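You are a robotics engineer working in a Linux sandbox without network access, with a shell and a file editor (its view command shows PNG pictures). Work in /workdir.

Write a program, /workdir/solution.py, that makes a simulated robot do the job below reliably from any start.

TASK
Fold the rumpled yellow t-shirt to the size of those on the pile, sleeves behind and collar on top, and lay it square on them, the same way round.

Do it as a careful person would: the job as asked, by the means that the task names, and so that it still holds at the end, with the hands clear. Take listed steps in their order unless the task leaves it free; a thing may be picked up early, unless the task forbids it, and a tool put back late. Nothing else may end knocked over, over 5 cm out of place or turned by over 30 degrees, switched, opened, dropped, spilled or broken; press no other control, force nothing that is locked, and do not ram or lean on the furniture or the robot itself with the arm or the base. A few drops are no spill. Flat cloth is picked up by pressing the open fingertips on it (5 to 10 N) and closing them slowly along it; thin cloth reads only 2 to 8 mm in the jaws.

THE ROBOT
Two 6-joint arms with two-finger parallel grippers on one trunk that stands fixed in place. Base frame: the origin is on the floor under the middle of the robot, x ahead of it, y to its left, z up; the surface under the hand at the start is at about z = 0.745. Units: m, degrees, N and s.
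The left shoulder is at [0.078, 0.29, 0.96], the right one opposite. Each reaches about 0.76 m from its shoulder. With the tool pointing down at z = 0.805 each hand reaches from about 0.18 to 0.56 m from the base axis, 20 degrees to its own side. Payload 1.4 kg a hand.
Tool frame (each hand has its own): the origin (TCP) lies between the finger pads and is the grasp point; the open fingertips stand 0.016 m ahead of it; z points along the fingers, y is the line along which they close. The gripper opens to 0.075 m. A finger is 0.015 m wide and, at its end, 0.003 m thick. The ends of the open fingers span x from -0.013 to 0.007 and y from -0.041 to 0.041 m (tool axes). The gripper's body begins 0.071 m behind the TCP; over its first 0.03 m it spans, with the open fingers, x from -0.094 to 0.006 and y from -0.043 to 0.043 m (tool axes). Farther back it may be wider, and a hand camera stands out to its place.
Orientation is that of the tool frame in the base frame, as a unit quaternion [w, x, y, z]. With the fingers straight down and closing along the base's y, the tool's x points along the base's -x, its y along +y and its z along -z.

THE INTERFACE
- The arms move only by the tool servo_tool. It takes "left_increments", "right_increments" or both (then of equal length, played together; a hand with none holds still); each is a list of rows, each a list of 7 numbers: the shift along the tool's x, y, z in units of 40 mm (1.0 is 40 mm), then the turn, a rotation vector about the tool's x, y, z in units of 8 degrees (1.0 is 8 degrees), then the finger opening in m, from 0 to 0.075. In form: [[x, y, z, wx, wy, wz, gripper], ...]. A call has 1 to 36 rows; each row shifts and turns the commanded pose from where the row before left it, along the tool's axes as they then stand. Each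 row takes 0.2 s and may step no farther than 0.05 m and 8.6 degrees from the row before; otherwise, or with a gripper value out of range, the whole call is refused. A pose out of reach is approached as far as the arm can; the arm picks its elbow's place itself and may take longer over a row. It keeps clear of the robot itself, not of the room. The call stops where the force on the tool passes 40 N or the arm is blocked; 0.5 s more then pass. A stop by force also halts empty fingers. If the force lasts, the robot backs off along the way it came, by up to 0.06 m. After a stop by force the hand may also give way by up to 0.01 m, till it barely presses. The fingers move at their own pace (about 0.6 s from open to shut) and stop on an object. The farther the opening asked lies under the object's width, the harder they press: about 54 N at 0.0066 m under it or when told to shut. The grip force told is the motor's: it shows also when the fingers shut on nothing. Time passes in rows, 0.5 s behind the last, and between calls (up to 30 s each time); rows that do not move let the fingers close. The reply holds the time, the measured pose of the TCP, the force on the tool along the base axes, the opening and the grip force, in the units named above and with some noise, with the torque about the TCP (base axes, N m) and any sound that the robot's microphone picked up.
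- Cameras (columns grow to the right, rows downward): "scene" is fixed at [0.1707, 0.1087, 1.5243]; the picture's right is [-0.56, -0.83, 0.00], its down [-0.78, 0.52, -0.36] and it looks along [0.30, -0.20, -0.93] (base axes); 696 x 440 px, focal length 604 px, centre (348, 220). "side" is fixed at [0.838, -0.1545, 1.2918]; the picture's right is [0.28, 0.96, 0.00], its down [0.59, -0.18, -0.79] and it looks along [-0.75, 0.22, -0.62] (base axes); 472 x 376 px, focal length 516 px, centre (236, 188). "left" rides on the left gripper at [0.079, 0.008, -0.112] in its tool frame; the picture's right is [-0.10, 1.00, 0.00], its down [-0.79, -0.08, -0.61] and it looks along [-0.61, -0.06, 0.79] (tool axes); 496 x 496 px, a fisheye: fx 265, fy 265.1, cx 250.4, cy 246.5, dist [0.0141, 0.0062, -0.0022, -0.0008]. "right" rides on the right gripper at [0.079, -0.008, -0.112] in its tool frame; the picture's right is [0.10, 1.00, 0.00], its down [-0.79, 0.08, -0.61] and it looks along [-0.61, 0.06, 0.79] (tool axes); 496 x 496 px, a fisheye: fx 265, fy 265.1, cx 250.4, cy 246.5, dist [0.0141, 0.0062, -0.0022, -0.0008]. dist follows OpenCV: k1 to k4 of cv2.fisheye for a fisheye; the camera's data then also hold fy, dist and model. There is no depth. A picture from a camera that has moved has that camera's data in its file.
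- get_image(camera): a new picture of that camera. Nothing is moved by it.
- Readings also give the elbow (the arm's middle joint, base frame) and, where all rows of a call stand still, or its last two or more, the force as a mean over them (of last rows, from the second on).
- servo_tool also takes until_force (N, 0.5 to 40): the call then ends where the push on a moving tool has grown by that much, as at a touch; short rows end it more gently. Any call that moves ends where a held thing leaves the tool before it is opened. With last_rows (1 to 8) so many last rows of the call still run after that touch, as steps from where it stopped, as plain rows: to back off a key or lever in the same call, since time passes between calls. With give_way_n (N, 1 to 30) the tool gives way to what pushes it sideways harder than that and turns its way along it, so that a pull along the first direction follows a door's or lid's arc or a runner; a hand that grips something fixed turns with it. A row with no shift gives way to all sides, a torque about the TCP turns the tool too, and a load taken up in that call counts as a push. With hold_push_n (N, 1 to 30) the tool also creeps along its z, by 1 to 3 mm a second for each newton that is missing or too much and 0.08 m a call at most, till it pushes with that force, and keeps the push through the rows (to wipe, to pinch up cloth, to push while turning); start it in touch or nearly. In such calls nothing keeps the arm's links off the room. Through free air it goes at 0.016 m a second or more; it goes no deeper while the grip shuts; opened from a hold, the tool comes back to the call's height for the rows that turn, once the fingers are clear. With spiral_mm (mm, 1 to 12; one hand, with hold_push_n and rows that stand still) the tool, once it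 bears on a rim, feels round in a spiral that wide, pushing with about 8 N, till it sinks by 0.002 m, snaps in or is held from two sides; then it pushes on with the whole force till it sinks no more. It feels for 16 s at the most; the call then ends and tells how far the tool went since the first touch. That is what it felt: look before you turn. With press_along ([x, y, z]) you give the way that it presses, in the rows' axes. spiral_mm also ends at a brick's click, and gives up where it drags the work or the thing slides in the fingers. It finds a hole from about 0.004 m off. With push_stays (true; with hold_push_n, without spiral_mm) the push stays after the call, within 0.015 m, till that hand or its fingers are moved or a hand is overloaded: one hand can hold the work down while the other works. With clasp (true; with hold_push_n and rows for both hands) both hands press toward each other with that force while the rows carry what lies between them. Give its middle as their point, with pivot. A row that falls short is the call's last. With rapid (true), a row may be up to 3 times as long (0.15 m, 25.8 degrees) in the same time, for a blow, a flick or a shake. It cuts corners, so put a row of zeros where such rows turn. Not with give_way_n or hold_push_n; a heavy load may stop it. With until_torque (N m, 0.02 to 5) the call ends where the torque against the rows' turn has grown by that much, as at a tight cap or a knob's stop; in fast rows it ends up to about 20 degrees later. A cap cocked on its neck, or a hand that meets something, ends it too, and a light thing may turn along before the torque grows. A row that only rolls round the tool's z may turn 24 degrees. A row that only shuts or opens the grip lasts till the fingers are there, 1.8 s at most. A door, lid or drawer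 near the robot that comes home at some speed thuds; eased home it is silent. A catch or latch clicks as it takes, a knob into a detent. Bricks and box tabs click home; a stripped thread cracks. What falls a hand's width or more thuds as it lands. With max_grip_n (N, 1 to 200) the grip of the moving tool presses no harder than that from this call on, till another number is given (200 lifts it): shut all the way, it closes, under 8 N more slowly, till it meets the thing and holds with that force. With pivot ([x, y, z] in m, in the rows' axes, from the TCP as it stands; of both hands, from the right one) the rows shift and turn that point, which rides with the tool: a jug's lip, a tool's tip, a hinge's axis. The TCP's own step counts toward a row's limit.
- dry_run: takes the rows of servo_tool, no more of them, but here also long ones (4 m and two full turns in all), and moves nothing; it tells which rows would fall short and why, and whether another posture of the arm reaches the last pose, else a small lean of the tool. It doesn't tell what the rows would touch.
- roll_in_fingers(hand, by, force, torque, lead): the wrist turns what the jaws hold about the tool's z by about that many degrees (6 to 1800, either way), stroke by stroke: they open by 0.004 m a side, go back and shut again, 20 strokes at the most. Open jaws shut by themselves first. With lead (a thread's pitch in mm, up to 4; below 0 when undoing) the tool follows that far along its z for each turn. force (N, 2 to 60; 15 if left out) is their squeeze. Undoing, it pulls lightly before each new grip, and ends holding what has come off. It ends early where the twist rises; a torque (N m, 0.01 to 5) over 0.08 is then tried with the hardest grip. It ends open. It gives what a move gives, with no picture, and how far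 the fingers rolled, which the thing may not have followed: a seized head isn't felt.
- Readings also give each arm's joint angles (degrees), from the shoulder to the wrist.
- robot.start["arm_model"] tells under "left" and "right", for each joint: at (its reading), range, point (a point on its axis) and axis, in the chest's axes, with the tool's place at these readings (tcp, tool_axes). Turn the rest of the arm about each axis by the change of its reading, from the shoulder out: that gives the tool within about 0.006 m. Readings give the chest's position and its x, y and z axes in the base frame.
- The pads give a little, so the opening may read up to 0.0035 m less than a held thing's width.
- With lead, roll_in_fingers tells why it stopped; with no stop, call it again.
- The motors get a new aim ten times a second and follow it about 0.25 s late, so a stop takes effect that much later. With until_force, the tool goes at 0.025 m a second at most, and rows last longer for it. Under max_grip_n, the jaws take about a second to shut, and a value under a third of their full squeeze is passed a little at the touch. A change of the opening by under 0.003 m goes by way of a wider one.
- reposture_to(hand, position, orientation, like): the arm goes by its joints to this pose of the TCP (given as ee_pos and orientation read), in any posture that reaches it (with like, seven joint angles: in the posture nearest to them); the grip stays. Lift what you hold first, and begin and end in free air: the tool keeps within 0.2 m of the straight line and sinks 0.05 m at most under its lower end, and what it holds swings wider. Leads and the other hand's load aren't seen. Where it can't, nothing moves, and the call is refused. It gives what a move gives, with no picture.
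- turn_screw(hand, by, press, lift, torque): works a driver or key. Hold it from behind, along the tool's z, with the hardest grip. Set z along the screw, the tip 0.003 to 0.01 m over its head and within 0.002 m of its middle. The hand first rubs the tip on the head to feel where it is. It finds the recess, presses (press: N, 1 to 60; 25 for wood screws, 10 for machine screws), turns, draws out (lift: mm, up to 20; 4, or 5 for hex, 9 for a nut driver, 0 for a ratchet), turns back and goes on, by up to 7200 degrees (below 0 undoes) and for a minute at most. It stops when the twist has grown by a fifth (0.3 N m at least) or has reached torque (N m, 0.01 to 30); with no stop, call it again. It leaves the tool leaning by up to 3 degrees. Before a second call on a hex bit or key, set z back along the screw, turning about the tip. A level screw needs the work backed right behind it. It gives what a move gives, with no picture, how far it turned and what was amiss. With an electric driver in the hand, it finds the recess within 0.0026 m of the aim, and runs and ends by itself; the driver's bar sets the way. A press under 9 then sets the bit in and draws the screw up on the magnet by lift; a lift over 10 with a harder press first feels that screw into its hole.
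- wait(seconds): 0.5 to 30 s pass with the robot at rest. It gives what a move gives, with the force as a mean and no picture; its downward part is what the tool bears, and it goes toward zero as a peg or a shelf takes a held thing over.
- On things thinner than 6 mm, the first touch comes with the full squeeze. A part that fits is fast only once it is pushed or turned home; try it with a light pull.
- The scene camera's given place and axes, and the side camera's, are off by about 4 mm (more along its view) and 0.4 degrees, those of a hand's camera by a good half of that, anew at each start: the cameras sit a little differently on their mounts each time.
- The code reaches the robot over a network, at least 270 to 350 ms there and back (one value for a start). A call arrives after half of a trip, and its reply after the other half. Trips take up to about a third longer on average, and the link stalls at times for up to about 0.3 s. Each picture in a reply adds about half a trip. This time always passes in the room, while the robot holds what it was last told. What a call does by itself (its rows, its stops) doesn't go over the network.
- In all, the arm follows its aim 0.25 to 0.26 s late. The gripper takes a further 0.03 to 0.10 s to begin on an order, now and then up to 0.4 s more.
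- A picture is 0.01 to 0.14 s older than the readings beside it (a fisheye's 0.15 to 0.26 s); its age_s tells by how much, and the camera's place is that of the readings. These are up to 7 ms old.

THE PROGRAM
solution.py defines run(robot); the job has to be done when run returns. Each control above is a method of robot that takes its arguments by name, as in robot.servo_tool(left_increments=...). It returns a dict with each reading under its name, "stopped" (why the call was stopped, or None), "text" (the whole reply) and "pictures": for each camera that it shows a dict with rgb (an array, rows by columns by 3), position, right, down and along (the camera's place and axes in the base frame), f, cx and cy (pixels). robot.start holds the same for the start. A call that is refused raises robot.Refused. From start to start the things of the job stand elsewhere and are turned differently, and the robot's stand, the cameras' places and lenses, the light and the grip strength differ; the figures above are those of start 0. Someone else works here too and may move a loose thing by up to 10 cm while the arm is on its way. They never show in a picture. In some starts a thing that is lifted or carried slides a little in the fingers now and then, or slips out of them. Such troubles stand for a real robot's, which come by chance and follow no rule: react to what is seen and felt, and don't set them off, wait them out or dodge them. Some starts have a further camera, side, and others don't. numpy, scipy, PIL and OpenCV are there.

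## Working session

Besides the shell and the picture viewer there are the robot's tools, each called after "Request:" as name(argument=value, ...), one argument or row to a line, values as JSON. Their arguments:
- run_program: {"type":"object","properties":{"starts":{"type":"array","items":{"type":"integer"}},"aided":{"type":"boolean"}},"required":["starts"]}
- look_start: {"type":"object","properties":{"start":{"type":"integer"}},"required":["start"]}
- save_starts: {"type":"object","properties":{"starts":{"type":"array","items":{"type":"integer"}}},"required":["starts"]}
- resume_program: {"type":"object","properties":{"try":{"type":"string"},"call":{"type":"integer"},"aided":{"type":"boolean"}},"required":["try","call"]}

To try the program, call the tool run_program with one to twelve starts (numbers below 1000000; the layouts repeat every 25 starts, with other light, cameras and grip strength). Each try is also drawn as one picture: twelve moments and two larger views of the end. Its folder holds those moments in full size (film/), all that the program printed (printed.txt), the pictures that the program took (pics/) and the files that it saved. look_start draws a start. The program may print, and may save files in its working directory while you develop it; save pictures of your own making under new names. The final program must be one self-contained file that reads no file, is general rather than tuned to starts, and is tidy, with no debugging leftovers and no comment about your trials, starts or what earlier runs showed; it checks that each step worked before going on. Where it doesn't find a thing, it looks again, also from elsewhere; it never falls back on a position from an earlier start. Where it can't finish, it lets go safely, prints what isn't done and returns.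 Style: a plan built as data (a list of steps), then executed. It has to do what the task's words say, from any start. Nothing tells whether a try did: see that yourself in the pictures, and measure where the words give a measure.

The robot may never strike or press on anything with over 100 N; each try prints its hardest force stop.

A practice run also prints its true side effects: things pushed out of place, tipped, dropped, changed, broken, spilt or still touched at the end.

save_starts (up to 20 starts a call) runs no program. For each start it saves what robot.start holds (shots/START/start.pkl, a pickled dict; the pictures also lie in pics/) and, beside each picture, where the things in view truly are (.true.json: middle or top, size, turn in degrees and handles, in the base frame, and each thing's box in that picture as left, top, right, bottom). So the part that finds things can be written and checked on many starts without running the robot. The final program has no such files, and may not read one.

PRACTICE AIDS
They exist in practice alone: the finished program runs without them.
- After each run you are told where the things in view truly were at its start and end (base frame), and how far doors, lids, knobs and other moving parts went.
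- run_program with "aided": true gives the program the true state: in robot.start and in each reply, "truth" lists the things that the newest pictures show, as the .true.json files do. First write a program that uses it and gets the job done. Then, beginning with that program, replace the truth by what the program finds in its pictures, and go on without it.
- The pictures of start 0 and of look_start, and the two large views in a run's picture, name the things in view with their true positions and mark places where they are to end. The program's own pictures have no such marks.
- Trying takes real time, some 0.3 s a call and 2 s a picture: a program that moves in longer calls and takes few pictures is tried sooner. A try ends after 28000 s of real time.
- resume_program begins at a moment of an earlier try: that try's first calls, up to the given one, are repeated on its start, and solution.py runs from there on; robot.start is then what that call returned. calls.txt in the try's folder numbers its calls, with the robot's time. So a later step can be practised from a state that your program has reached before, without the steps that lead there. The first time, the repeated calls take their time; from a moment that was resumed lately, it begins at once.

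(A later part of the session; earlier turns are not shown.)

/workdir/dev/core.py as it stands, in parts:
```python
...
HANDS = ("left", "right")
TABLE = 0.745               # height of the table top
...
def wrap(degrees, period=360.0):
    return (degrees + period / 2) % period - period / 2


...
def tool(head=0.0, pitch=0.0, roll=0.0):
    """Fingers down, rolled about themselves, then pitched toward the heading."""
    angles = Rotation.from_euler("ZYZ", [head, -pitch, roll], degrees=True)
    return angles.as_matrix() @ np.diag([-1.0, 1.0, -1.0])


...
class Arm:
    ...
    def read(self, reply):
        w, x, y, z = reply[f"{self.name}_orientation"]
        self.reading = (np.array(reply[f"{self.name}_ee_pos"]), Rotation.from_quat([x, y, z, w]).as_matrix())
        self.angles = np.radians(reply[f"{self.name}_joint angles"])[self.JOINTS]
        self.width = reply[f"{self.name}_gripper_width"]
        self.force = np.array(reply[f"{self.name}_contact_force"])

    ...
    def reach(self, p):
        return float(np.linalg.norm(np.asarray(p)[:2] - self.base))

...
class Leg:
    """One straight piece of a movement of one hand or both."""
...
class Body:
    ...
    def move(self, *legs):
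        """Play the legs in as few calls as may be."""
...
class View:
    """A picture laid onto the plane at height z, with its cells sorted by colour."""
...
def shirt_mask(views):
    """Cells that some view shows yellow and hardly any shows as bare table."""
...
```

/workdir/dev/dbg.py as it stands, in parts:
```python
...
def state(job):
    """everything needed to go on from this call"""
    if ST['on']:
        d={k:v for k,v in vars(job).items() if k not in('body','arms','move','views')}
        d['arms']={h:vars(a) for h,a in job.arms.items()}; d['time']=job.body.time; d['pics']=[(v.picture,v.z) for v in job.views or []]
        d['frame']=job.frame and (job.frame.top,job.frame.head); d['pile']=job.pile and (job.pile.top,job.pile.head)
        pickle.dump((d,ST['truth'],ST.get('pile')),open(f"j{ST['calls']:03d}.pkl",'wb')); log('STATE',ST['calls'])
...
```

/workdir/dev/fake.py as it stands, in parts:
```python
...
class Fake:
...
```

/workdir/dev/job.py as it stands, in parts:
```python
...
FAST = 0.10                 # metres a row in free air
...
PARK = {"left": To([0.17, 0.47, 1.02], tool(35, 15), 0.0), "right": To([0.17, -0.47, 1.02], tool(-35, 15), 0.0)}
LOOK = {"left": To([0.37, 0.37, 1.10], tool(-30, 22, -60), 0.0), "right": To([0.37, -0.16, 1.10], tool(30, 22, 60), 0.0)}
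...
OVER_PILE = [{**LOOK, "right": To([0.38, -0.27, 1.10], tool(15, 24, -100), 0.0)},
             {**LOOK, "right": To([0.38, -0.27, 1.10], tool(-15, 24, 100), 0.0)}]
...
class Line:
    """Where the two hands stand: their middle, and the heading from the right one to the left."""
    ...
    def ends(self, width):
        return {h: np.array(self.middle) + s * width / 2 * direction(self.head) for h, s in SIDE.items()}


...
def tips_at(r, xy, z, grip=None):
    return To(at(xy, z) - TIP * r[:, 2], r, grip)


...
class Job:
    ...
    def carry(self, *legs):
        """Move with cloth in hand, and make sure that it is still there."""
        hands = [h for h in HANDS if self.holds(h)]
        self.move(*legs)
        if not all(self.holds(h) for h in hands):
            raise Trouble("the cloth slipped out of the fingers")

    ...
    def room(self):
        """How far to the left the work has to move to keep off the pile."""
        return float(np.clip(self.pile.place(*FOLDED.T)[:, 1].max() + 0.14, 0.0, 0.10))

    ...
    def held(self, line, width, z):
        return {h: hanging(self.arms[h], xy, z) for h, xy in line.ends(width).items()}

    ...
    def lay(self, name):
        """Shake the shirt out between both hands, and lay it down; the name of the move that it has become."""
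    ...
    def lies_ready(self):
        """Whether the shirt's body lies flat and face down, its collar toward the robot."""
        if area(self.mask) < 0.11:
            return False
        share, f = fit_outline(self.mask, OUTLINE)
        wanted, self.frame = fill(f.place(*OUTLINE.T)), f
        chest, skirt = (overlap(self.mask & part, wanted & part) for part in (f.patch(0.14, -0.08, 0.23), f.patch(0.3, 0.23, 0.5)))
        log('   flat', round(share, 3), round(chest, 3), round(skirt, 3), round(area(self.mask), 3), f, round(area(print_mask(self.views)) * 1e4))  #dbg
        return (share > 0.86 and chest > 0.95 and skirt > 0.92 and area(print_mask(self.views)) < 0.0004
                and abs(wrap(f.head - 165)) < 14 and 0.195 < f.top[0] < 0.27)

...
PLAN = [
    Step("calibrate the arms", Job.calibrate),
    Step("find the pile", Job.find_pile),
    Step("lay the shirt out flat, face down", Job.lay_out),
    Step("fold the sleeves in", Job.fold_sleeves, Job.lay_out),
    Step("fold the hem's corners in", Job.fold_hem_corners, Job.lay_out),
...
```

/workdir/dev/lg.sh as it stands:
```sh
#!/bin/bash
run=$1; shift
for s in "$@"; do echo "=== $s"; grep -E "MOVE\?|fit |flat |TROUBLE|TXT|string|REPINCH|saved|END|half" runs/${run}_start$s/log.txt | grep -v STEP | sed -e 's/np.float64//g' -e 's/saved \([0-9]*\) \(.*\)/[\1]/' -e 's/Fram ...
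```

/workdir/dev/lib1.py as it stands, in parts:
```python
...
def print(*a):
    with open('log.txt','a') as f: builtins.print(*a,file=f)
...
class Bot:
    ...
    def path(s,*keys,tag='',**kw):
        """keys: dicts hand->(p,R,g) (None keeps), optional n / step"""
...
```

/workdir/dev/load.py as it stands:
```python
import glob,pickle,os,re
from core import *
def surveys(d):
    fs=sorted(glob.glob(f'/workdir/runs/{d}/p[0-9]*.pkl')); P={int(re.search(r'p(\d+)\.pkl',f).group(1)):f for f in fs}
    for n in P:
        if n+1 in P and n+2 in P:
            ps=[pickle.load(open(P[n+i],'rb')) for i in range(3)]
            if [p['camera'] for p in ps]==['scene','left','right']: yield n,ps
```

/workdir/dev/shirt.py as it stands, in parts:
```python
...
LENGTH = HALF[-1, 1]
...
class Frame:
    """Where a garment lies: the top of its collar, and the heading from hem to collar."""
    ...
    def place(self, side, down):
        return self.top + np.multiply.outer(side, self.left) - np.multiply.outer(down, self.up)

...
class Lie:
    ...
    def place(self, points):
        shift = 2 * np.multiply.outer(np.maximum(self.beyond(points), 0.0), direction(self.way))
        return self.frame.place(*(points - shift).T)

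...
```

View /workdir/pics/v.jpg

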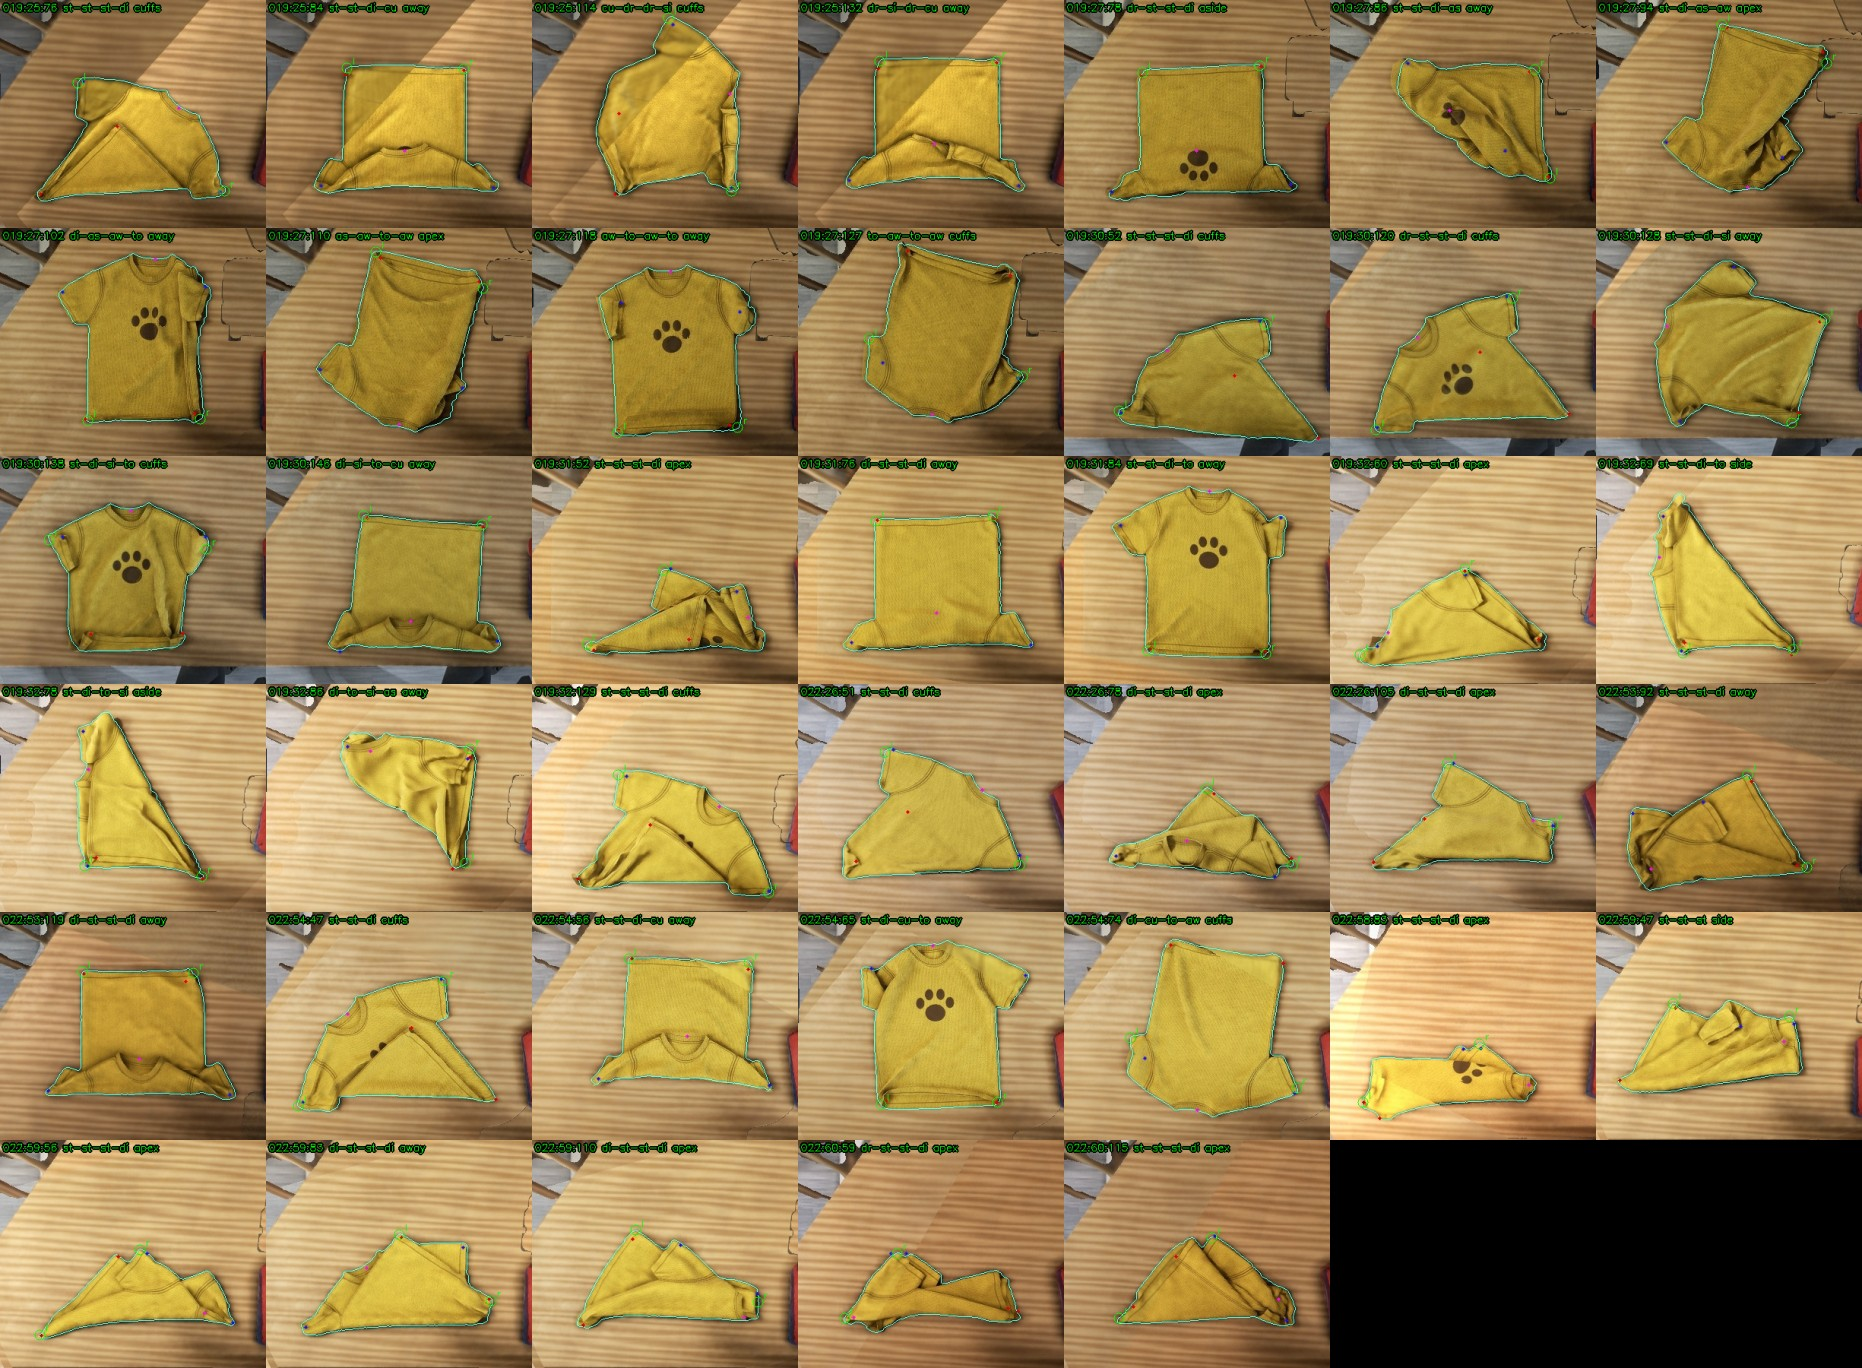

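```bash
cd /workdir/dev; cat t11.py; cat > t11.py <<'EOF'
from fake import *
from job import *
ST['verbose']=False
for py in (-0.29,-0.2):
  for name,w in (('away',0.297),('away',0.26),('away',0.34),('aside',0.297),('aside',0.34),('ends',0.2),('ends',0.3),('ends',0.4),('ends',0.5)):
    f=Fake(26); j=Job(f); j.pile=Frame(np.array([0.47,py]),5.0)
    j.move(Leg({h:tips_at(tool(0,20),xy,TABLE,0.0) for h,xy in Line((0.45,0.13)).ends(0.2).items()},FAST))
    f.trace=[]; st=j.stretch
    def stretch(line,z):
        j.carry(Leg(j.held(line,w+0.06,z),0.07)); return w
    j.stretch=stretch
    try: j.lay(name); r='ok'
    except Trouble as t: r=str(t)+f.state['text']
    q={h:np.degrees([t[h] for t in f.trace]) for h in HANDS}
    print(round(j.room(),3),name,w,r,len(f.trace),{h:(int(q[h][:,2].min()),int(np.abs(np.diff(q[h],axis=0)).max()),int(np.abs(q[h][:,4]-90).max())) for h in HANDS})
EOF
python3 t11.py
```

```text
from fake import *
import job
from job import *
ST['verbose']=False
for st in (32,):
  f=Fake(st); j=Job(f); j.pile=Frame(np.array([0.47,-0.28]),0.0)
  def sig(a,q):
    p,r,pts,ax=a.chain(q); return np.linalg.svd(np.vstack([np.cross(ax,p-pts).T,0.15*ax.T]))[1][-1]
  def report(name):
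    print(name,len(f.trace),{h:min((float(round(sig(j.arms[h],t[h]),4)),i,np.degrees(t[h]).round().astype(int).tolist()) for i,t in enumerate(f.trace)) for h in HANDS},'t',round(f.t)); f.trace=[]; f.t=0
  def grab(pl):
    j.move(Leg(LOOK,FAST)); j.move(Leg({h:tips_at(best_tool(j.arms[h],np.array(xy),(0,)),xy,TABLE,0.0) for h,xy in pl.items()},FAST)); f.trace=[]; f.t=0
  for name in ('away','toward','aside'):
    grab({'left':(0.5,0.28),'right':(0.5,0.0)}); j.lay(j.hem_lay(name)); report(name)
  for w,l in ((0.43,0.37),(0.3,0.44),(0.49,0.37)):
    grab({'left':(0.5,0.28),'right':(0.5,0.0)}); j.lay(j.spread_lay('x',w,l)); report(w)
  for h in HANDS:
    grab({h:(0.45,0.0)}); j.string_out(h); report(h)
0.0 away 0.297 ok 45 {'left': (23, 19, 26), 'right': (42, 18, 14)}
0.0 away 0.26 ok 44 {'left': (23, 19, 26), 'right': (38, 18, 15)}
0.0 away 0.34 ok 45 {'left': (23, 19, 30), 'right': (40, 18, 13)}
0.0 aside 0.297 ok 42 {'left': (25, 19, 17), 'right': (55, 18, 12)}
0.0 aside 0.34 ok 43 {'left': (23, 19, 19), 'right': (61, 18, 13)}
0.0 ends 0.2 ok 41 {'left': (58, 19, 9), 'right': (26, 22, 12)}
0.0 ends 0.3 ok 41 {'left': (60, 19, 9), 'right': (41, 18, 12)}
0.0 ends 0.4 ok 41 {'left': (65, 19, 9), 'right': (55, 18, 12)}
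0.0 ends 0.5 ok 40 {'left': (66, 18, 9), 'right': (59, 18, 12)}
0.03 away 0.297 ok 45 {'left': (23, 19, 29), 'right': (39, 18, 16)}
0.03 away 0.26 ok 45 {'left': (23, 19, 25), 'right': (42, 18, 16)}
0.03 away 0.34 ok 46 {'left': (23, 19, 30), 'right': (40, 18, 15)}
0.03 aside 0.297 ok 41 {'left': (23, 19, 15), 'right': (55, 18, 12)}
0.03 aside 0.34 ok 42 {'left': (24, 19, 20), 'right': (61, 18, 13)}
0.03 ends 0.2 ok 41 {'left': (59, 19, 9), 'right': (23, 24, 12)}
0.03 ends 0.3 ok 41 {'left': (61, 19, 9), 'right': (34, 18, 12)}
0.03 ends 0.4 ok 41 {'left': (65, 19, 9), 'right': (51, 18, 12)}
0.03 ends 0.5 ok 40 {'left': (65, 18, 9), 'right': (56, 18, 12)}
```

```bash
cd /workdir/dev; python3 - <<'EOF'
s=open('job.py').read()
s=s.replace("abs(wrap(f.head - 165)) < 14 and 0.195 < f.top[0] < 0.27)","abs(wrap(f.head - 165)) < 14 and f.top[0] > 0.195 and self.arms[\"right\"].reach(f.place(0.07, LENGTH)) < 0.655)")
open('job.py','w').write(s)
EOF
sed -i 's/MOVE\\?|fit /MOVE\\?|LAY|fit /' lg.sh
cat > /workdir/solution.py <<'EOF'
import sys,os
sys.path.insert(0,'/workdir/dev')
import job,dbg
def run(robot):
    dbg.ST.update(once=True)
    job.TIME_LIMIT=300
    job.run(robot)
EOF
cat > ft.py <<'EOF'
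import sys
from fake import *
import dbg,pickle,job,time
from job import *
from load import surveys
seq=[ps for n,ps in surveys('022_start54')][:7]+[ps for n,ps in surveys('024_start54')]
f=Fake(54)
def survey(self,z=TABLE+0.003):
    self.move(Leg(LOOK,FAST),Leg({},rows=2))
    ps=seq.pop(0); self.views=[View(p['picture'],z) for p in ps]; self.mask=shirt_mask(self.views)
def find_pile(self): self.pile=Frame(np.array([0.517,-0.243]),17.0)
def check(self): self.move(Leg(OVER_PILE[0],FAST),Leg(OVER_PILE[1],FAST),Leg(PARK,FAST))
Job.survey=survey
for s in PLAN:
    if s.do==Job.find_pile: s.do=find_pile
    if s.do==Job.check: s.do=check
dbg.peek=lambda *a:None
ST['once']=True
run(f,None,1)
EOF
python3 ft.py 2>&1 | grep -vE "^#|axes|stretch" | cut -c1-170
```

```text
STEP find the pile 0.0
STEP lay the shirt out flat, face down 0.0
   TXT ['']
MOVE? string {'left': [0.288, 0.204]}
   TXT ['']
   TXT ['']
   TXT ['']
   TXT ['']
   TXT ['']
   string 0.303
MOVE? string {'left': [0.494, 0.202]}
   TXT ['']
   TXT ['']
   TXT ['']
   TXT ['']
   TXT ['']
   string 0.476
MOVE? ends {'left': [0.324, 0.444], 'right': [0.402, -0.026]}
   TXT ['']
   TXT ['']
   TXT ['']
   TXT ['']
   TXT ['']
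   LAY ends 0.5
   TXT ['']
   TXT ['']
   TXT ['']
   fit 0.93 0.106 40 51 0.08 {('hem', -1): [0.269, -0.101], ('cuff', 1): [0.249, 0.414], ('cuff', -1): [0.579, 0.031]} 2
MOVE? cuffs {'left': [0.249, 0.414], 'right': [0.579, 0.031]}
   TXT ['']
   TXT ['']
   TXT ['']
   TXT ['']
   TXT ['']
   LAY cuffs 0.5
   TXT ['']
   TXT ['']
   TXT ['']
   fit 0.94 0.109 177 270 0.08 {('hem', 1): [0.626, -0.072], ('hem', -1): [0.637, 0.245], ('cuff', 1): [0.297, -0.127], ('cuff', -1): [0.316, 0.342]} 0
MOVE? away {'left': [0.637, 0.245], 'right': [0.628, -0.071]}
   TXT ['']
   TXT ['']
   TXT ['']
   TXT ['']
   TXT ['']
   TXT ['']
   TXT ['']
   TXT ['']
   TXT ['']
   LAY ends 0.5
   TXT ['']
   TXT ['']
   TXT ['']
   flat 0.922 0.97 0.971 0.143 Frame(top=array([0.67612767, 0.14845085]), head=np.float64(2.6482328515214704)) 29
   fit 0.95 0.143 3 0 1.0 {('hem', 1): [0.252, 0.281], ('hem', -1): [0.26, -0.025], ('cuff', 1): [0.52, 0.332], ('cuff', -1): [0.587, -0.104]} 29
MOVE? away {'left': [0.253, 0.281], 'right': [0.259, -0.024]}
   TXT ['']
   TXT ['']
   TXT ['']
   TXT ['']
   TXT ['']
   TXT ['']
   TXT ['']
   TXT ['']
   TXT ['']
   TXT ['']
   LAY ends 0.5
   TXT ['']
   TXT ['']
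   TXT ['']
   flat 0.942 0.986 0.95 0.146 Frame(top=array([0.23161669, 0.14862923]), head=np.float64(170.79045644638984)) 0
   fit 0.97 0.146 171 0 1.0 {('hem', 1): [0.638, -0.071], ('hem', -1): [0.682, 0.223], ('cuff', 1): [0.297, -0.112], ('cuff', -1): [0.429, 0.325]} 0
MOVE? away {'left': [0.682, 0.224], 'right': [0.638, -0.07]}
   TXT ['']
   TXT ['']
   TXT ['']
   TXT ['']
   TXT ['']
   TXT ['']
   TXT ['']
   TXT ['']
   TXT ['']
   TXT ['']
   LAY ends 0.5
   TXT ['']
   TXT ['']
   TXT ['']
   fit 0.88 0.091 -20 182 0.03 {('hem', 1): [0.266, 0.241], ('cuff', 1): [0.63, 0.233]} 0
MOVE? side {'left': [0.266, 0.241], 'right': [0.63, 0.233]}
   TXT ['']
MOVE? side {'left': [0.63, 0.233], 'right': [0.266, 0.241]}
   TXT ['']
   TXT ['']
   TXT ['']
   TXT ['']
   TXT ['']
   TXT ['']
   TXT ['']
   LAY side 0.5
   TXT ['']
   TXT ['']
   TXT ['']
   fit 0.87 0.083 -18 9 -0.01 {('hem', 1): [0.253, 0.061], ('hem', -1): [0.242, 0.085], ('cuff', 1): [0.625, -0.003]} 0
MOVE? apex {'left': [0.692, 0.16], 'right': [0.588, -0.002]}
   TXT ['']
   TXT ['']
   TXT ['']
   TXT ['']
   TXT ['']
   TXT ['']
   TXT ['']
   TXT ['']
   TXT ['']
   TXT ['']
   TXT ['']
   TXT ['']
   LAY apex 0.5
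   TXT ['']
   TXT ['']
   TXT ['']
MOVE? apex {'left': [0.474, 0.216], 'right': [0.428, 0.014]}
   TXT ['']
   TXT ['']
   TXT ['']
   TXT ['']
   TXT ['']
   TXT ['']
   TXT ['']
   TXT ['']
   TXT ['']
   TXT ['']
   TXT ['']
   TXT ['']
   LAY apex 0.5
   TXT ['']
   TXT ['']
   TXT ['']
MOVE? string {'left': [0.148, -0.388]}
   TXT ['']
MOVE? string {'left': [0.102, -0.372]}
   TXT ['']
   TXT ['']
   TXT ['']
   TXT ['']
Traceback (most recent call last):
  File "/workdir/dev/ft.py", line 19, in <module>
    run(f,None,1)
    ~~~^^^^^^^^^^
  File "/workdir/dev/job.py", line 592, in run
    step.do(job)
    ~~~~~~~^^^^^
  File "/workdir/dev/job.py", line 473, in lay_out
    self.survey()
    ~~~~~~~~~~~^^
  File "/workdir/dev/ft.py", line 10, in survey
    ps=seq.pop(0); self.views=[View(p['picture'],z) for p in ps]; self.mask=shirt_mask(self.views)
IndexError: pop from empty list
```

Request:
run_program(
  starts=[75,77,80,82,84,86],
  aided=true,
)

```text
start 75: the program ran to its end; ended at 315 s after 153 calls; force stops 2, the hardest at 40 N; side effects: none; picture: runs/026_start75/film.png
truly, at the start (base frame, m): small yellow t-shirt middle [0.385, 0.145, 0.779], its own corners (two of the hem, then the upper outer ends) [[0.317, 0.145, 0.747], [0.374, 0.146, 0.746], [0.415, 0.051, 0.746], [0.327, 0.227, 0.751]], the middle of its top edge [0.477, 0.139, 0.746], 21% lying open; folded red t-shirt middle [0.363, -0.279, 0.776], turned -106.0 degrees; folded blue t-shirt middle [0.361, -0.275, 0.755], turned -109.0 degrees
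truly, at the end (base frame, m): small yellow t-shirt middle [0.392, 0.159, 0.751], its own corners (two of the hem, then the upper outer ends) [[0.599, 0.019, 0.747], [0.568, 0.304, 0.756], [0.293, 0.406, 0.75], [0.3, -0.07, 0.766]], the middle of its top edge [0.395, 0.168, 0.751], 68% lying open; folded red t-shirt middle [0.363, -0.279, 0.776], turned -106.0 degrees; folded blue t-shirt middle [0.361, -0.275, 0.755], turned -109.0 degrees
Could not lay the shirt out flat, face down: a pose was out of reach. Trying again.
While letting go: a pose was out of reach
While letting go: a pose was out of reach
The left hand's pose was not set anew: it found no way there; nothing moved
The right hand's pose was not set anew: it found no way there; nothing moved
A pinch was cut short: stopped in row 7 (left hand): the arm was blocked (arm near the other arm); the commanded pose is now the measured one
Could not lay the shirt out flat, face down: a pose was out of reach. Trying again.
The left hand's pose was not set anew: it found no way there; nothing moved
The right hand's pose was not set anew: it found no way there; nothing moved
A pinch was cut short: stopped in row 15 (right hand): the force on the tool passed its limit at 40 N (the readings are from after the stop); the commanded pose is now the measured one
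A pinch was cut short: stopped in row 7 (right hand): the force on the tool passed its limit at 40 N (the readings are from after the stop); the commanded pose is now the measured one
Stopped, as the shirt did not come to lie flat in time. Not done: lay the shirt out flat, face down; fold the sleeves in; fold the hem's corners in; fold the hem up to the collar; look at the pile again; turn the shirt over onto the pile; check the result.

start 77: the program ran to its end; ended at 269 s after 122 calls; force stops 0; side effects: none; picture: runs/026_start77/film.png
truly, at the start (base frame, m): small yellow t-shirt middle [0.385, 0.145, 0.779], its own corners (two of the hem, then the upper outer ends) [[0.317, 0.145, 0.747], [0.374, 0.146, 0.746], [0.415, 0.051, 0.746], [0.327, 0.227, 0.751]], the middle of its top edge [0.477, 0.139, 0.746], 21% lying open; folded red t-shirt middle [0.336, -0.274, 0.776], turned -91.0 degrees; folded blue t-shirt middle [0.334, -0.273, 0.755], turned -94.0 degrees
truly, at the end (base frame, m): small yellow t-shirt middle [0.336, -0.269, 0.801], its own corners (two of the hem, then the upper outer ends) [[0.387, -0.26, 0.794], [0.451, -0.304, 0.801], [0.324, -0.307, 0.791], [0.349, -0.209, 0.805]], the middle of its top edge [0.422, -0.281, 0.792], 27% lying open; folded red t-shirt middle [0.336, -0.274, 0.776], turned -91.0 degrees; folded blue t-shirt middle [0.334, -0.273, 0.755], turned -94.0 degrees
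The shirt lies folded on the pile.

start 80: the program ran to its end; ended at 234 s after 106 calls; force stops 0; side effects: none; picture: runs/026_start80/film.png
truly, at the start (base frame, m): small yellow t-shirt middle [0.436, 0.139, 0.779], its own corners (two of the hem, then the upper outer ends) [[0.427, 0.102, 0.747], [0.414, 0.159, 0.747], [0.424, 0.238, 0.746], [0.491, 0.103, 0.746]], the middle of its top edge [0.43, 0.17, 0.803], 19% lying open; folded red t-shirt middle [0.434, -0.286, 0.776], turned -91.0 degrees; folded blue t-shirt middle [0.433, -0.285, 0.755], turned -93.0 degrees
truly, at the end (base frame, m): small yellow t-shirt middle [0.354, 0.12, 0.759], its own corners (two of the hem, then the upper outer ends) [[0.278, 0.15, 0.755], [0.238, 0.106, 0.761], [0.35, 0.082, 0.77], [0.362, 0.128, 0.766]], the middle of its top edge [0.238, 0.138, 0.747], 27% lying open; folded red t-shirt middle [0.434, -0.286, 0.776], turned -91.0 degrees; folded blue t-shirt middle [0.433, -0.285, 0.755], turned -93.0 degrees
Could not turn the shirt over onto the pile: the place to pinch is out of reach. Trying again.

start 82: the program ran to its end; ended at 319 s after 159 calls; force stops 0; side effects: none; picture: runs/026_start82/film.png
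truly, at the start (base frame, m): small yellow t-shirt middle [0.374, 0.14, 0.779], its own corners (two of the hem, then the upper outer ends) [[0.383, 0.177, 0.747], [0.396, 0.12, 0.747], [0.386, 0.041, 0.746], [0.319, 0.177, 0.746]], the middle of its top edge [0.38, 0.109, 0.803], 19% lying open; folded red t-shirt middle [0.399, -0.279, 0.776], turned -104.0 degrees; folded blue t-shirt middle [0.398, -0.277, 0.755], turned -107.0 degrees
truly, at the end (base frame, m): small yellow t-shirt middle [0.439, 0.148, 0.761], its own corners (two of the hem, then the upper outer ends) [[0.289, -0.071, 0.764], [0.526, 0.021, 0.749], [0.525, 0.334, 0.766], [0.482, 0.12, 0.746]], the middle of its top edge [0.523, 0.25, 0.746], 40% lying open; folded red t-shirt middle [0.399, -0.279, 0.776], turned -104.0 degrees; folded blue t-shirt middle [0.398, -0.277, 0.755], turned -107.0 degrees
A pinch was cut short: stopped in row 16 (right hand): the held thing left the tool; the commanded pose is now the measured one
Stopped, as the shirt did not come to lie flat in time. Not done: lay the shirt out flat, face down; fold the sleeves in; fold the hem's corners in; fold the hem up to the collar; look at the pile again; turn the shirt over onto the pile; check the result.

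start 84: the program ran to its end; ended at 290 s after 136 calls; force stops 1, the hardest at 40 N; side effects: none; picture: runs/026_start84/film.png
truly, at the start (base frame, m): small yellow t-shirt middle [0.374, 0.14, 0.779], its own corners (two of the hem, then the upper outer ends) [[0.383, 0.177, 0.747], [0.396, 0.12, 0.747], [0.386, 0.041, 0.746], [0.319, 0.177, 0.746]], the middle of its top edge [0.38, 0.109, 0.803], 19% lying open; folded red t-shirt middle [0.327, -0.272, 0.776], turned -92.0 degrees; folded blue t-shirt middle [0.325, -0.271, 0.755], turned -95.0 degrees
truly, at the end (base frame, m): small yellow t-shirt middle [0.318, -0.293, 0.798], its own corners (two of the hem, then the upper outer ends) [[0.433, -0.235, 0.802], [0.415, -0.333, 0.804], [0.29, -0.277, 0.791], [0.307, -0.267, 0.791]], the middle of its top edge [0.407, -0.278, 0.792], 30% lying open; folded red t-shirt middle [0.327, -0.272, 0.776], turned -92.0 degrees; folded blue t-shirt middle [0.325, -0.271, 0.755], turned -95.0 degrees
A pinch was cut short: stopped in row 15 (left hand): the force on the tool passed its limit at 40 N (the readings are from after the stop); the commanded pose is now the measured one
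The shirt lies folded on the pile.

start 86: the program ran to its end; ended at 372 s after 172 calls; force stops 1, the hardest at 40 N; side effects: none; picture: runs/026_start86/film.png
truly, at the start (base frame, m): small yellow t-shirt middle [0.375, 0.135, 0.779], its own corners (two of the hem, then the upper outer ends) [[0.443, 0.134, 0.747], [0.387, 0.134, 0.746], [0.345, 0.229, 0.746], [0.433, 0.053, 0.751]], the middle of its top edge [0.283, 0.14, 0.746], 21% lying open; folded red t-shirt middle [0.368, -0.281, 0.776], turned -86.0 degrees; folded blue t-shirt middle [0.369, -0.276, 0.755], turned -89.0 degrees
truly, at the end (base frame, m): small yellow t-shirt middle [0.361, -0.263, 0.801], its own corners (two of the hem, then the upper outer ends) [[0.439, -0.223, 0.795], [0.465, -0.324, 0.818], [0.33, -0.3, 0.792], [0.353, -0.24, 0.807]], the middle of its top edge [0.449, -0.272, 0.805], 29% lying open; folded red t-shirt middle [0.368, -0.281, 0.776], turned -86.0 degrees; folded blue t-shirt middle [0.369, -0.276, 0.755], turned -89.0 degrees
A pinch was cut short: stopped in row 14 (right hand): the held thing left the tool; the commanded pose is now the measured one
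Could not lay the shirt out flat, face down: a pose was out of reach. Trying again.
The left hand's pose was not set anew: it found no way there; nothing moved
The right hand's pose was not set anew: it found no way there; nothing moved
A pinch was cut short: stopped in row 11 (left hand): the force on the tool passed its limit at 40 N (the readings are from after the stop); the commanded pose is now the measured one
The shirt lies folded on the pile.
```

```bash
cd /workdir; dev/lg.sh 026 75 77 80 82 84 86; SEL='*survey' SC=0.62 COLS=8 python3 dev/surv.py 026 75 77 80 82 84 86
```

```text
=== 75
[1]
[2] MOVE? string {left: [0.312, 0.244]}
[3] string 0.224 MOVE? string {left: [0.532, 0.354]}
[4] string 0.38 MOVE? string {left: [0.516, 0.124]}
[5] string 0.387 MOVE? string {left: [0.458, 0.088]}
[6] string 0.421 MOVE? ends {left: [0.304, 0.436], right: [0.452, 0.042]} LAY ends 0.398
[7] MOVE? apex {left: [0.314, 0.322], right: [0.486, 0.066]} LAY apex 0.322
[8] flat 0.933 0.968 0.919 0.14 ([ 0.492, -0.082]), head=(-73.984)) 0 fit 0.96 0.14 -74 0 1.0 {(hem, 1): [0.51, 0.358], (hem, -1): [0.238, 0.291], (cuff, 1): [0.7, 0.104], (cuff, -1): [0.224, -0.051]} 0 MOVE? away {left: [0.238, 0.292], right: [0.512, 0.357]} MOVE? aside {left: [0.512, 0.357], right: [0.238, 0.292]} TXT [right hand out of reach, approached as far as the arm can: row 2 (row 2: the arm would meet the other arm; short by 0.008 m and 0.0 degrees)] TROUBLE a pose was out of reach TXT [right hand out of reach, approached as far as the arm can: row 4 (row 4: the arm would meet the other arm; short by 0.033 m and 2.0 degrees)] TXT [right hand out of reach, approached as far as the arm can: row 4 (row 4: the arm would meet the other arm; short by 0.037 m and 3.0 degrees)]
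[9] flat 0.953 0.977 0.942 0.141 ([ 0.486, -0.064]), head=(-74.258)) 0 fit 0.98 0.141 -74 0 1.0 {(hem, 1): [0.52, 0.36], (hem, -1): [0.23, 0.31], (cuff, 1): [0.688, 0.115], (cuff, -1): [0.22, -0.026]} 0 MOVE? away {left: [0.231, 0.312], right: [0.525, 0.358]} MOVE? aside {left: [0.525, 0.358], right: [0.231, 0.312]} TXT [stopped in row 7 (left hand): the arm was blocked (arm near the other arm); the commanded pose is now the measured one] REPINCH [left, right] TXT [right hand out of reach, approached as far as the arm can: row 5 (row 5: the arm would meet the other arm; short by 0.005 m and 0.0 degrees)] TROUBLE a pose was out of reach
[10] flat 0.952 0.976 0.942 0.141 ([ 0.487, -0.064]), head=(-74.187)) 0 fit 0.98 0.141 -74 0 1.0 {(hem, 1): [0.52, 0.36], (hem, -1): [0.229, 0.309], (cuff, 1): [0.688, 0.114], (cuff, -1): [0.22, -0.024]} 0 MOVE? away {left: [0.231, 0.312], right: [0.525, 0.357]} MOVE? aside {left: [0.525, 0.357], right: [0.231, 0.312]} MOVE? cuffs {left: [0.688, 0.114], right: [0.22, -0.024]} MOVE? side {left: [0.52, 0.36], right: [0.688, 0.114]} MOVE? side {left: [0.229, 0.309], right: [0.22, -0.024]} MOVE? string {left: [0.52, 0.36]} MOVE? string {left: [0.229, 0.309]} MOVE? string {left: [0.688, 0.114]}
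[11] string 0.49 MOVE? ends {left: [0.322, 0.432], right: [0.56, 0.004]} TXT [stopped in row 15 (right hand): the force on the tool passed its limit at 40 N (the readings are from after the stop); the commanded pose is n REPINCH [left, right] TXT [stopped in row 7 (right hand): the force on the tool passed its limit at 40 N (the readings are from after the stop); the commanded pose is no REPINCH [left, right] LAY ends 0.453
[12] fit 0.96 0.109 41 46 0.09 {(hem, -1): [0.241, -0.136], (cuff, 1): [0.224, 0.377], (cuff, -1): [0.544, 0.005]} 0 MOVE? cuffs {left: [0.224, 0.377], right: [0.544, 0.005]} LAY cuffs 0.494
[13] 
=== 77
[1]
[2] MOVE? string {left: [0.312, 0.246]}
[3] string 0.407 MOVE? ends {left: [0.344, 0.428], right: [0.438, 0.032]} LAY ends 0.425
[4] fit 0.85 0.084 52 47 0.05 {} 24 MOVE? apex {left: [0.584, 0.09], right: [0.3, -0.072]} LAY apex 0.331
[5] flat 0.921 0.955 0.937 0.134 ([0.496, 0.333]), head=(74.888)) 0 fit 0.95 0.134 75 0 1.0 {(hem, 1): [0.242, -0.04], (hem, -1): [0.534, -0.106], (cuff, 1): [0.255, 0.286], (cuff, -1): [0.666, 0.13]} 0 MOVE? away {left: [0.534, -0.106], right: [0.242, -0.04]} LAY away 0.27
[6] flat 0.907 0.987 0.946 0.136 ([0.233, 0.153]), head=(166.905)) 0
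[7] refit 0.929 ([0.236, 0.169]), head=(162.927))
[8] refit 0.933 ([0.242, 0.161]), head=(164.835))
[9] [10] half 0.062
[11] refit 0.913 ([0.248, 0.150]), head=(169.628))
[12] [13]
[14] [15]
[16] [17]
[18] [19]
[20] [21]
[22] [23] END [-0.092 0.1 ] [-0.004 0.198] 0.765 
=== 80
[1]
[2] MOVE? string {left: [0.342, 0.198]}
[3] string 0.244 MOVE? string {left: [0.524, 0.324]}
[4] string 0.457 MOVE? ends {left: [0.312, 0.436], right: [0.5, 0.02]} LAY ends 0.46
[5] flat 0.785 0.668 0.979 0.115 ([0.165, 0.166]), head=(179.243)) 0 fit 0.93 0.115 178 272 0.11 {(hem, 1): [0.58, 0.016], (hem, -1): [0.589, 0.315], (cuff, 1): [0.293, -0.085], (cuff, -1): [0.317, 0.389]} 0 MOVE? away {left: [0.589, 0.315], right: [0.58, 0.016]} LAY away 0.293
[6] flat 0.915 0.985 0.949 0.141 ([0.214, 0.135]), head=(167.799)) 0
[7] refit 0.882 ([0.220, 0.160]), head=(161.384))
[8] refit 0.923 ([0.228 , 0.156]), head=(163.834))
[9] [10] half 0.052
[11] refit 0.942 ([0.230, 0.146]), head=(165.698))
[12] TROUBLE the place to pinch is out of reach 
=== 82
[1]
[2] MOVE? string {left: [0.292, 0.068]}
[3] string 0.307 MOVE? string {left: [0.476, 0.174]}
[4] string 0.484 MOVE? ends {left: [0.322, 0.416], right: [0.446, -0.052]} LAY ends 0.455
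[5] fit 0.94 0.094 -39 132 0.05 {(hem, 1): [0.243, 0.382], (cuff, 1): [0.524, 0.276], (cuff, -1): [0.293, -0.126]} 0 MOVE? cuffs {left: [0.524, 0.276], right: [0.293, -0.126]} TXT [stopped in row 16 (right hand): the held thing left the tool; the commanded pose is now the measured one] REPINCH [left, right] LAY cuffs 0.467
[6] flat 0.938 0.951 0.964 0.141 ([0.186, 0.146]), head=(-179.139)) 24 fit 0.97 0.141 -179 0 1.0 {(hem, 1): [0.606, -0.0], (hem, -1): [0.617, 0.307], (cuff, 1): [0.298, -0.11], (cuff, -1): [0.289, 0.389]} 24 MOVE? aside {left: [0.617, 0.307], right: [0.606, -0.0]} LAY aside 0.311
[7] MOVE? away {left: [0.297, -0.073], right: [0.574, -0.01]} MOVE? aside {left: [0.574, -0.01], right: [0.297, -0.073]} LAY aside 0.274
[8] MOVE? aside {left: [0.562, 0.005], right: [0.297, -0.091]} LAY aside 0.287
[9] MOVE? away {left: [0.285, -0.086], right: [0.57, -0.009]} MOVE? aside {left: [0.57, -0.009], right: [0.285, -0.086]} LAY aside 0.271
[10] MOVE? away {left: [0.296, -0.079], right: [0.565, 0.002]} MOVE? aside {left: [0.565, 0.002], right: [0.296, -0.079]} LAY aside 0.276
[11] MOVE? away {left: [0.297, -0.074], right: [0.557, -0.003]} MOVE? aside {left: [0.557, -0.003], right: [0.297, -0.074]} LAY aside 0.265
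[12] 
=== 84
[1]
[2] MOVE? string {left: [0.342, 0.242]}
[3] string 0.254 MOVE? string {left: [0.362, 0.248]} TXT [stopped in row 15 (left hand): the force on the tool passed its limit at 40 N (the readings are from after the stop); the commanded pose is no REPINCH [left]
[4] string 0.447 MOVE? ends {left: [0.302, 0.422], right: [0.51, 0.026]} LAY ends 0.5
[5] fit 0.91 0.097 42 48 0.07 {(hem, -1): [0.281, -0.103], (cuff, 1): [0.286, 0.405], (cuff, -1): [0.58, 0.02]} 22 MOVE? cuffs {left: [0.286, 0.405], right: [0.58, 0.02]} LAY cuffs 0.477
[6] flat 0.749 0.583 0.971 0.111 ([0.166, 0.113]), head=(-179.109)) 0 fit 0.95 0.111 -178 268 0.09 {(hem, 1): [0.6, -0.032], (hem, -1): [0.583, 0.268], (cuff, 1): [0.287, -0.121], (cuff, -1): [0.28, 0.375]} 0 MOVE? away {left: [0.583, 0.268], right: [0.6, -0.032]} LAY away 0.301
[7] flat 0.922 0.979 0.96 0.142 ([0.231 , 0.161]), head=(163.932)) 0
[8] refit 0.942 ([0.231, 0.150 ]), head=(166.477))
[9] refit 0.905 ([0.237, 0.147]), head=(168.028))
[10] [11] half 0.080
[12] refit 0.814 ([0.239, 0.158]), head=(168.092))
[13] [14]
[15] [16]
[17] [18]
[19] [20]
[21] [22]
[23] [24] END [-0.122 0.08 ] [-0.007 0.206] 0.710 
=== 86
[1]
[2] MOVE? string {left: [0.288, 0.22]}
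[3] string 0.249 MOVE? string {left: [0.518, 0.28]}
[4] string 0.405 MOVE? ends {left: [0.318, 0.434], right: [0.42, 0.042]} LAY ends 0.42
[5] MOVE? apex {left: [0.452, 0.102], right: [0.294, -0.056]} TXT [stopped in row 14 (right hand): the held thing left the tool; the commanded pose is now the measured one] REPINCH [left, right] LAY apex 0.173 TXT [left hand out of reach, approached as far as the arm can: row 14 (row 14: the arm would meet the other arm; short by 0.01 m and 0.0 degrees), TROUBLE a pose was out of reach
[6] fit 0.89 0.094 7 -2 0.06 {(hem, -1): [0.275, 0.029], (cuff, -1): [0.574, -0.003]} 22 MOVE? side {left: [0.275, 0.029], right: [0.574, -0.003]} LAY side 0.299
[7] flat 0.831 0.819 0.924 0.121 ([ 0.453, -0.137]), head=(-86.010)) 18 fit 0.91 0.121 -84 251 0.14 {(hem, 1): [0.561, 0.291], (hem, -1): [0.274, 0.279], (cuff, 1): [0.654, 0.044], (cuff, -1): [0.273, -0.049]} 18 MOVE? away {left: [0.562, 0.29], right: [0.275, 0.28]} MOVE? aside {left: [0.275, 0.28], right: [0.562, 0.29]} MOVE? cuffs {left: [0.654, 0.044], right: [0.273, -0.049]} LAY cuffs 0.375
[8] fit 0.9 0.106 -168 263 0.09 {(hem, 1): [0.602, 0.047], (hem, -1): [0.535, 0.332], (cuff, 1): [0.326, -0.054], (cuff, -1): [0.243, 0.327]} 0 MOVE? away {left: [0.535, 0.332], right: [0.602, 0.047]} LAY away 0.283
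[9] flat 0.921 0.964 0.968 0.142 ([0.228, 0.140]), head=(166.567)) 0
[10] refit 0.93 ([0.232, 0.154]), head=(162.794))
[11] refit 0.922 ([0.244, 0.149]), head=(163.938))
[12] [13] half 0.070
[14] refit 0.79 ([0.233 , 0.127]), head=(163.076))
[15] TXT [stopped in row 11 (left hand): the force on the tool passed its limit at 40 N (the readings are from after the stop); the commanded pose is no REPINCH [left, right]
[16] [17]
[18] [19]
[20] [21]
[22] [23]
[24] [25]
[26] END [-0.087 0.114] [-0.017 0.208] 0.732 
```

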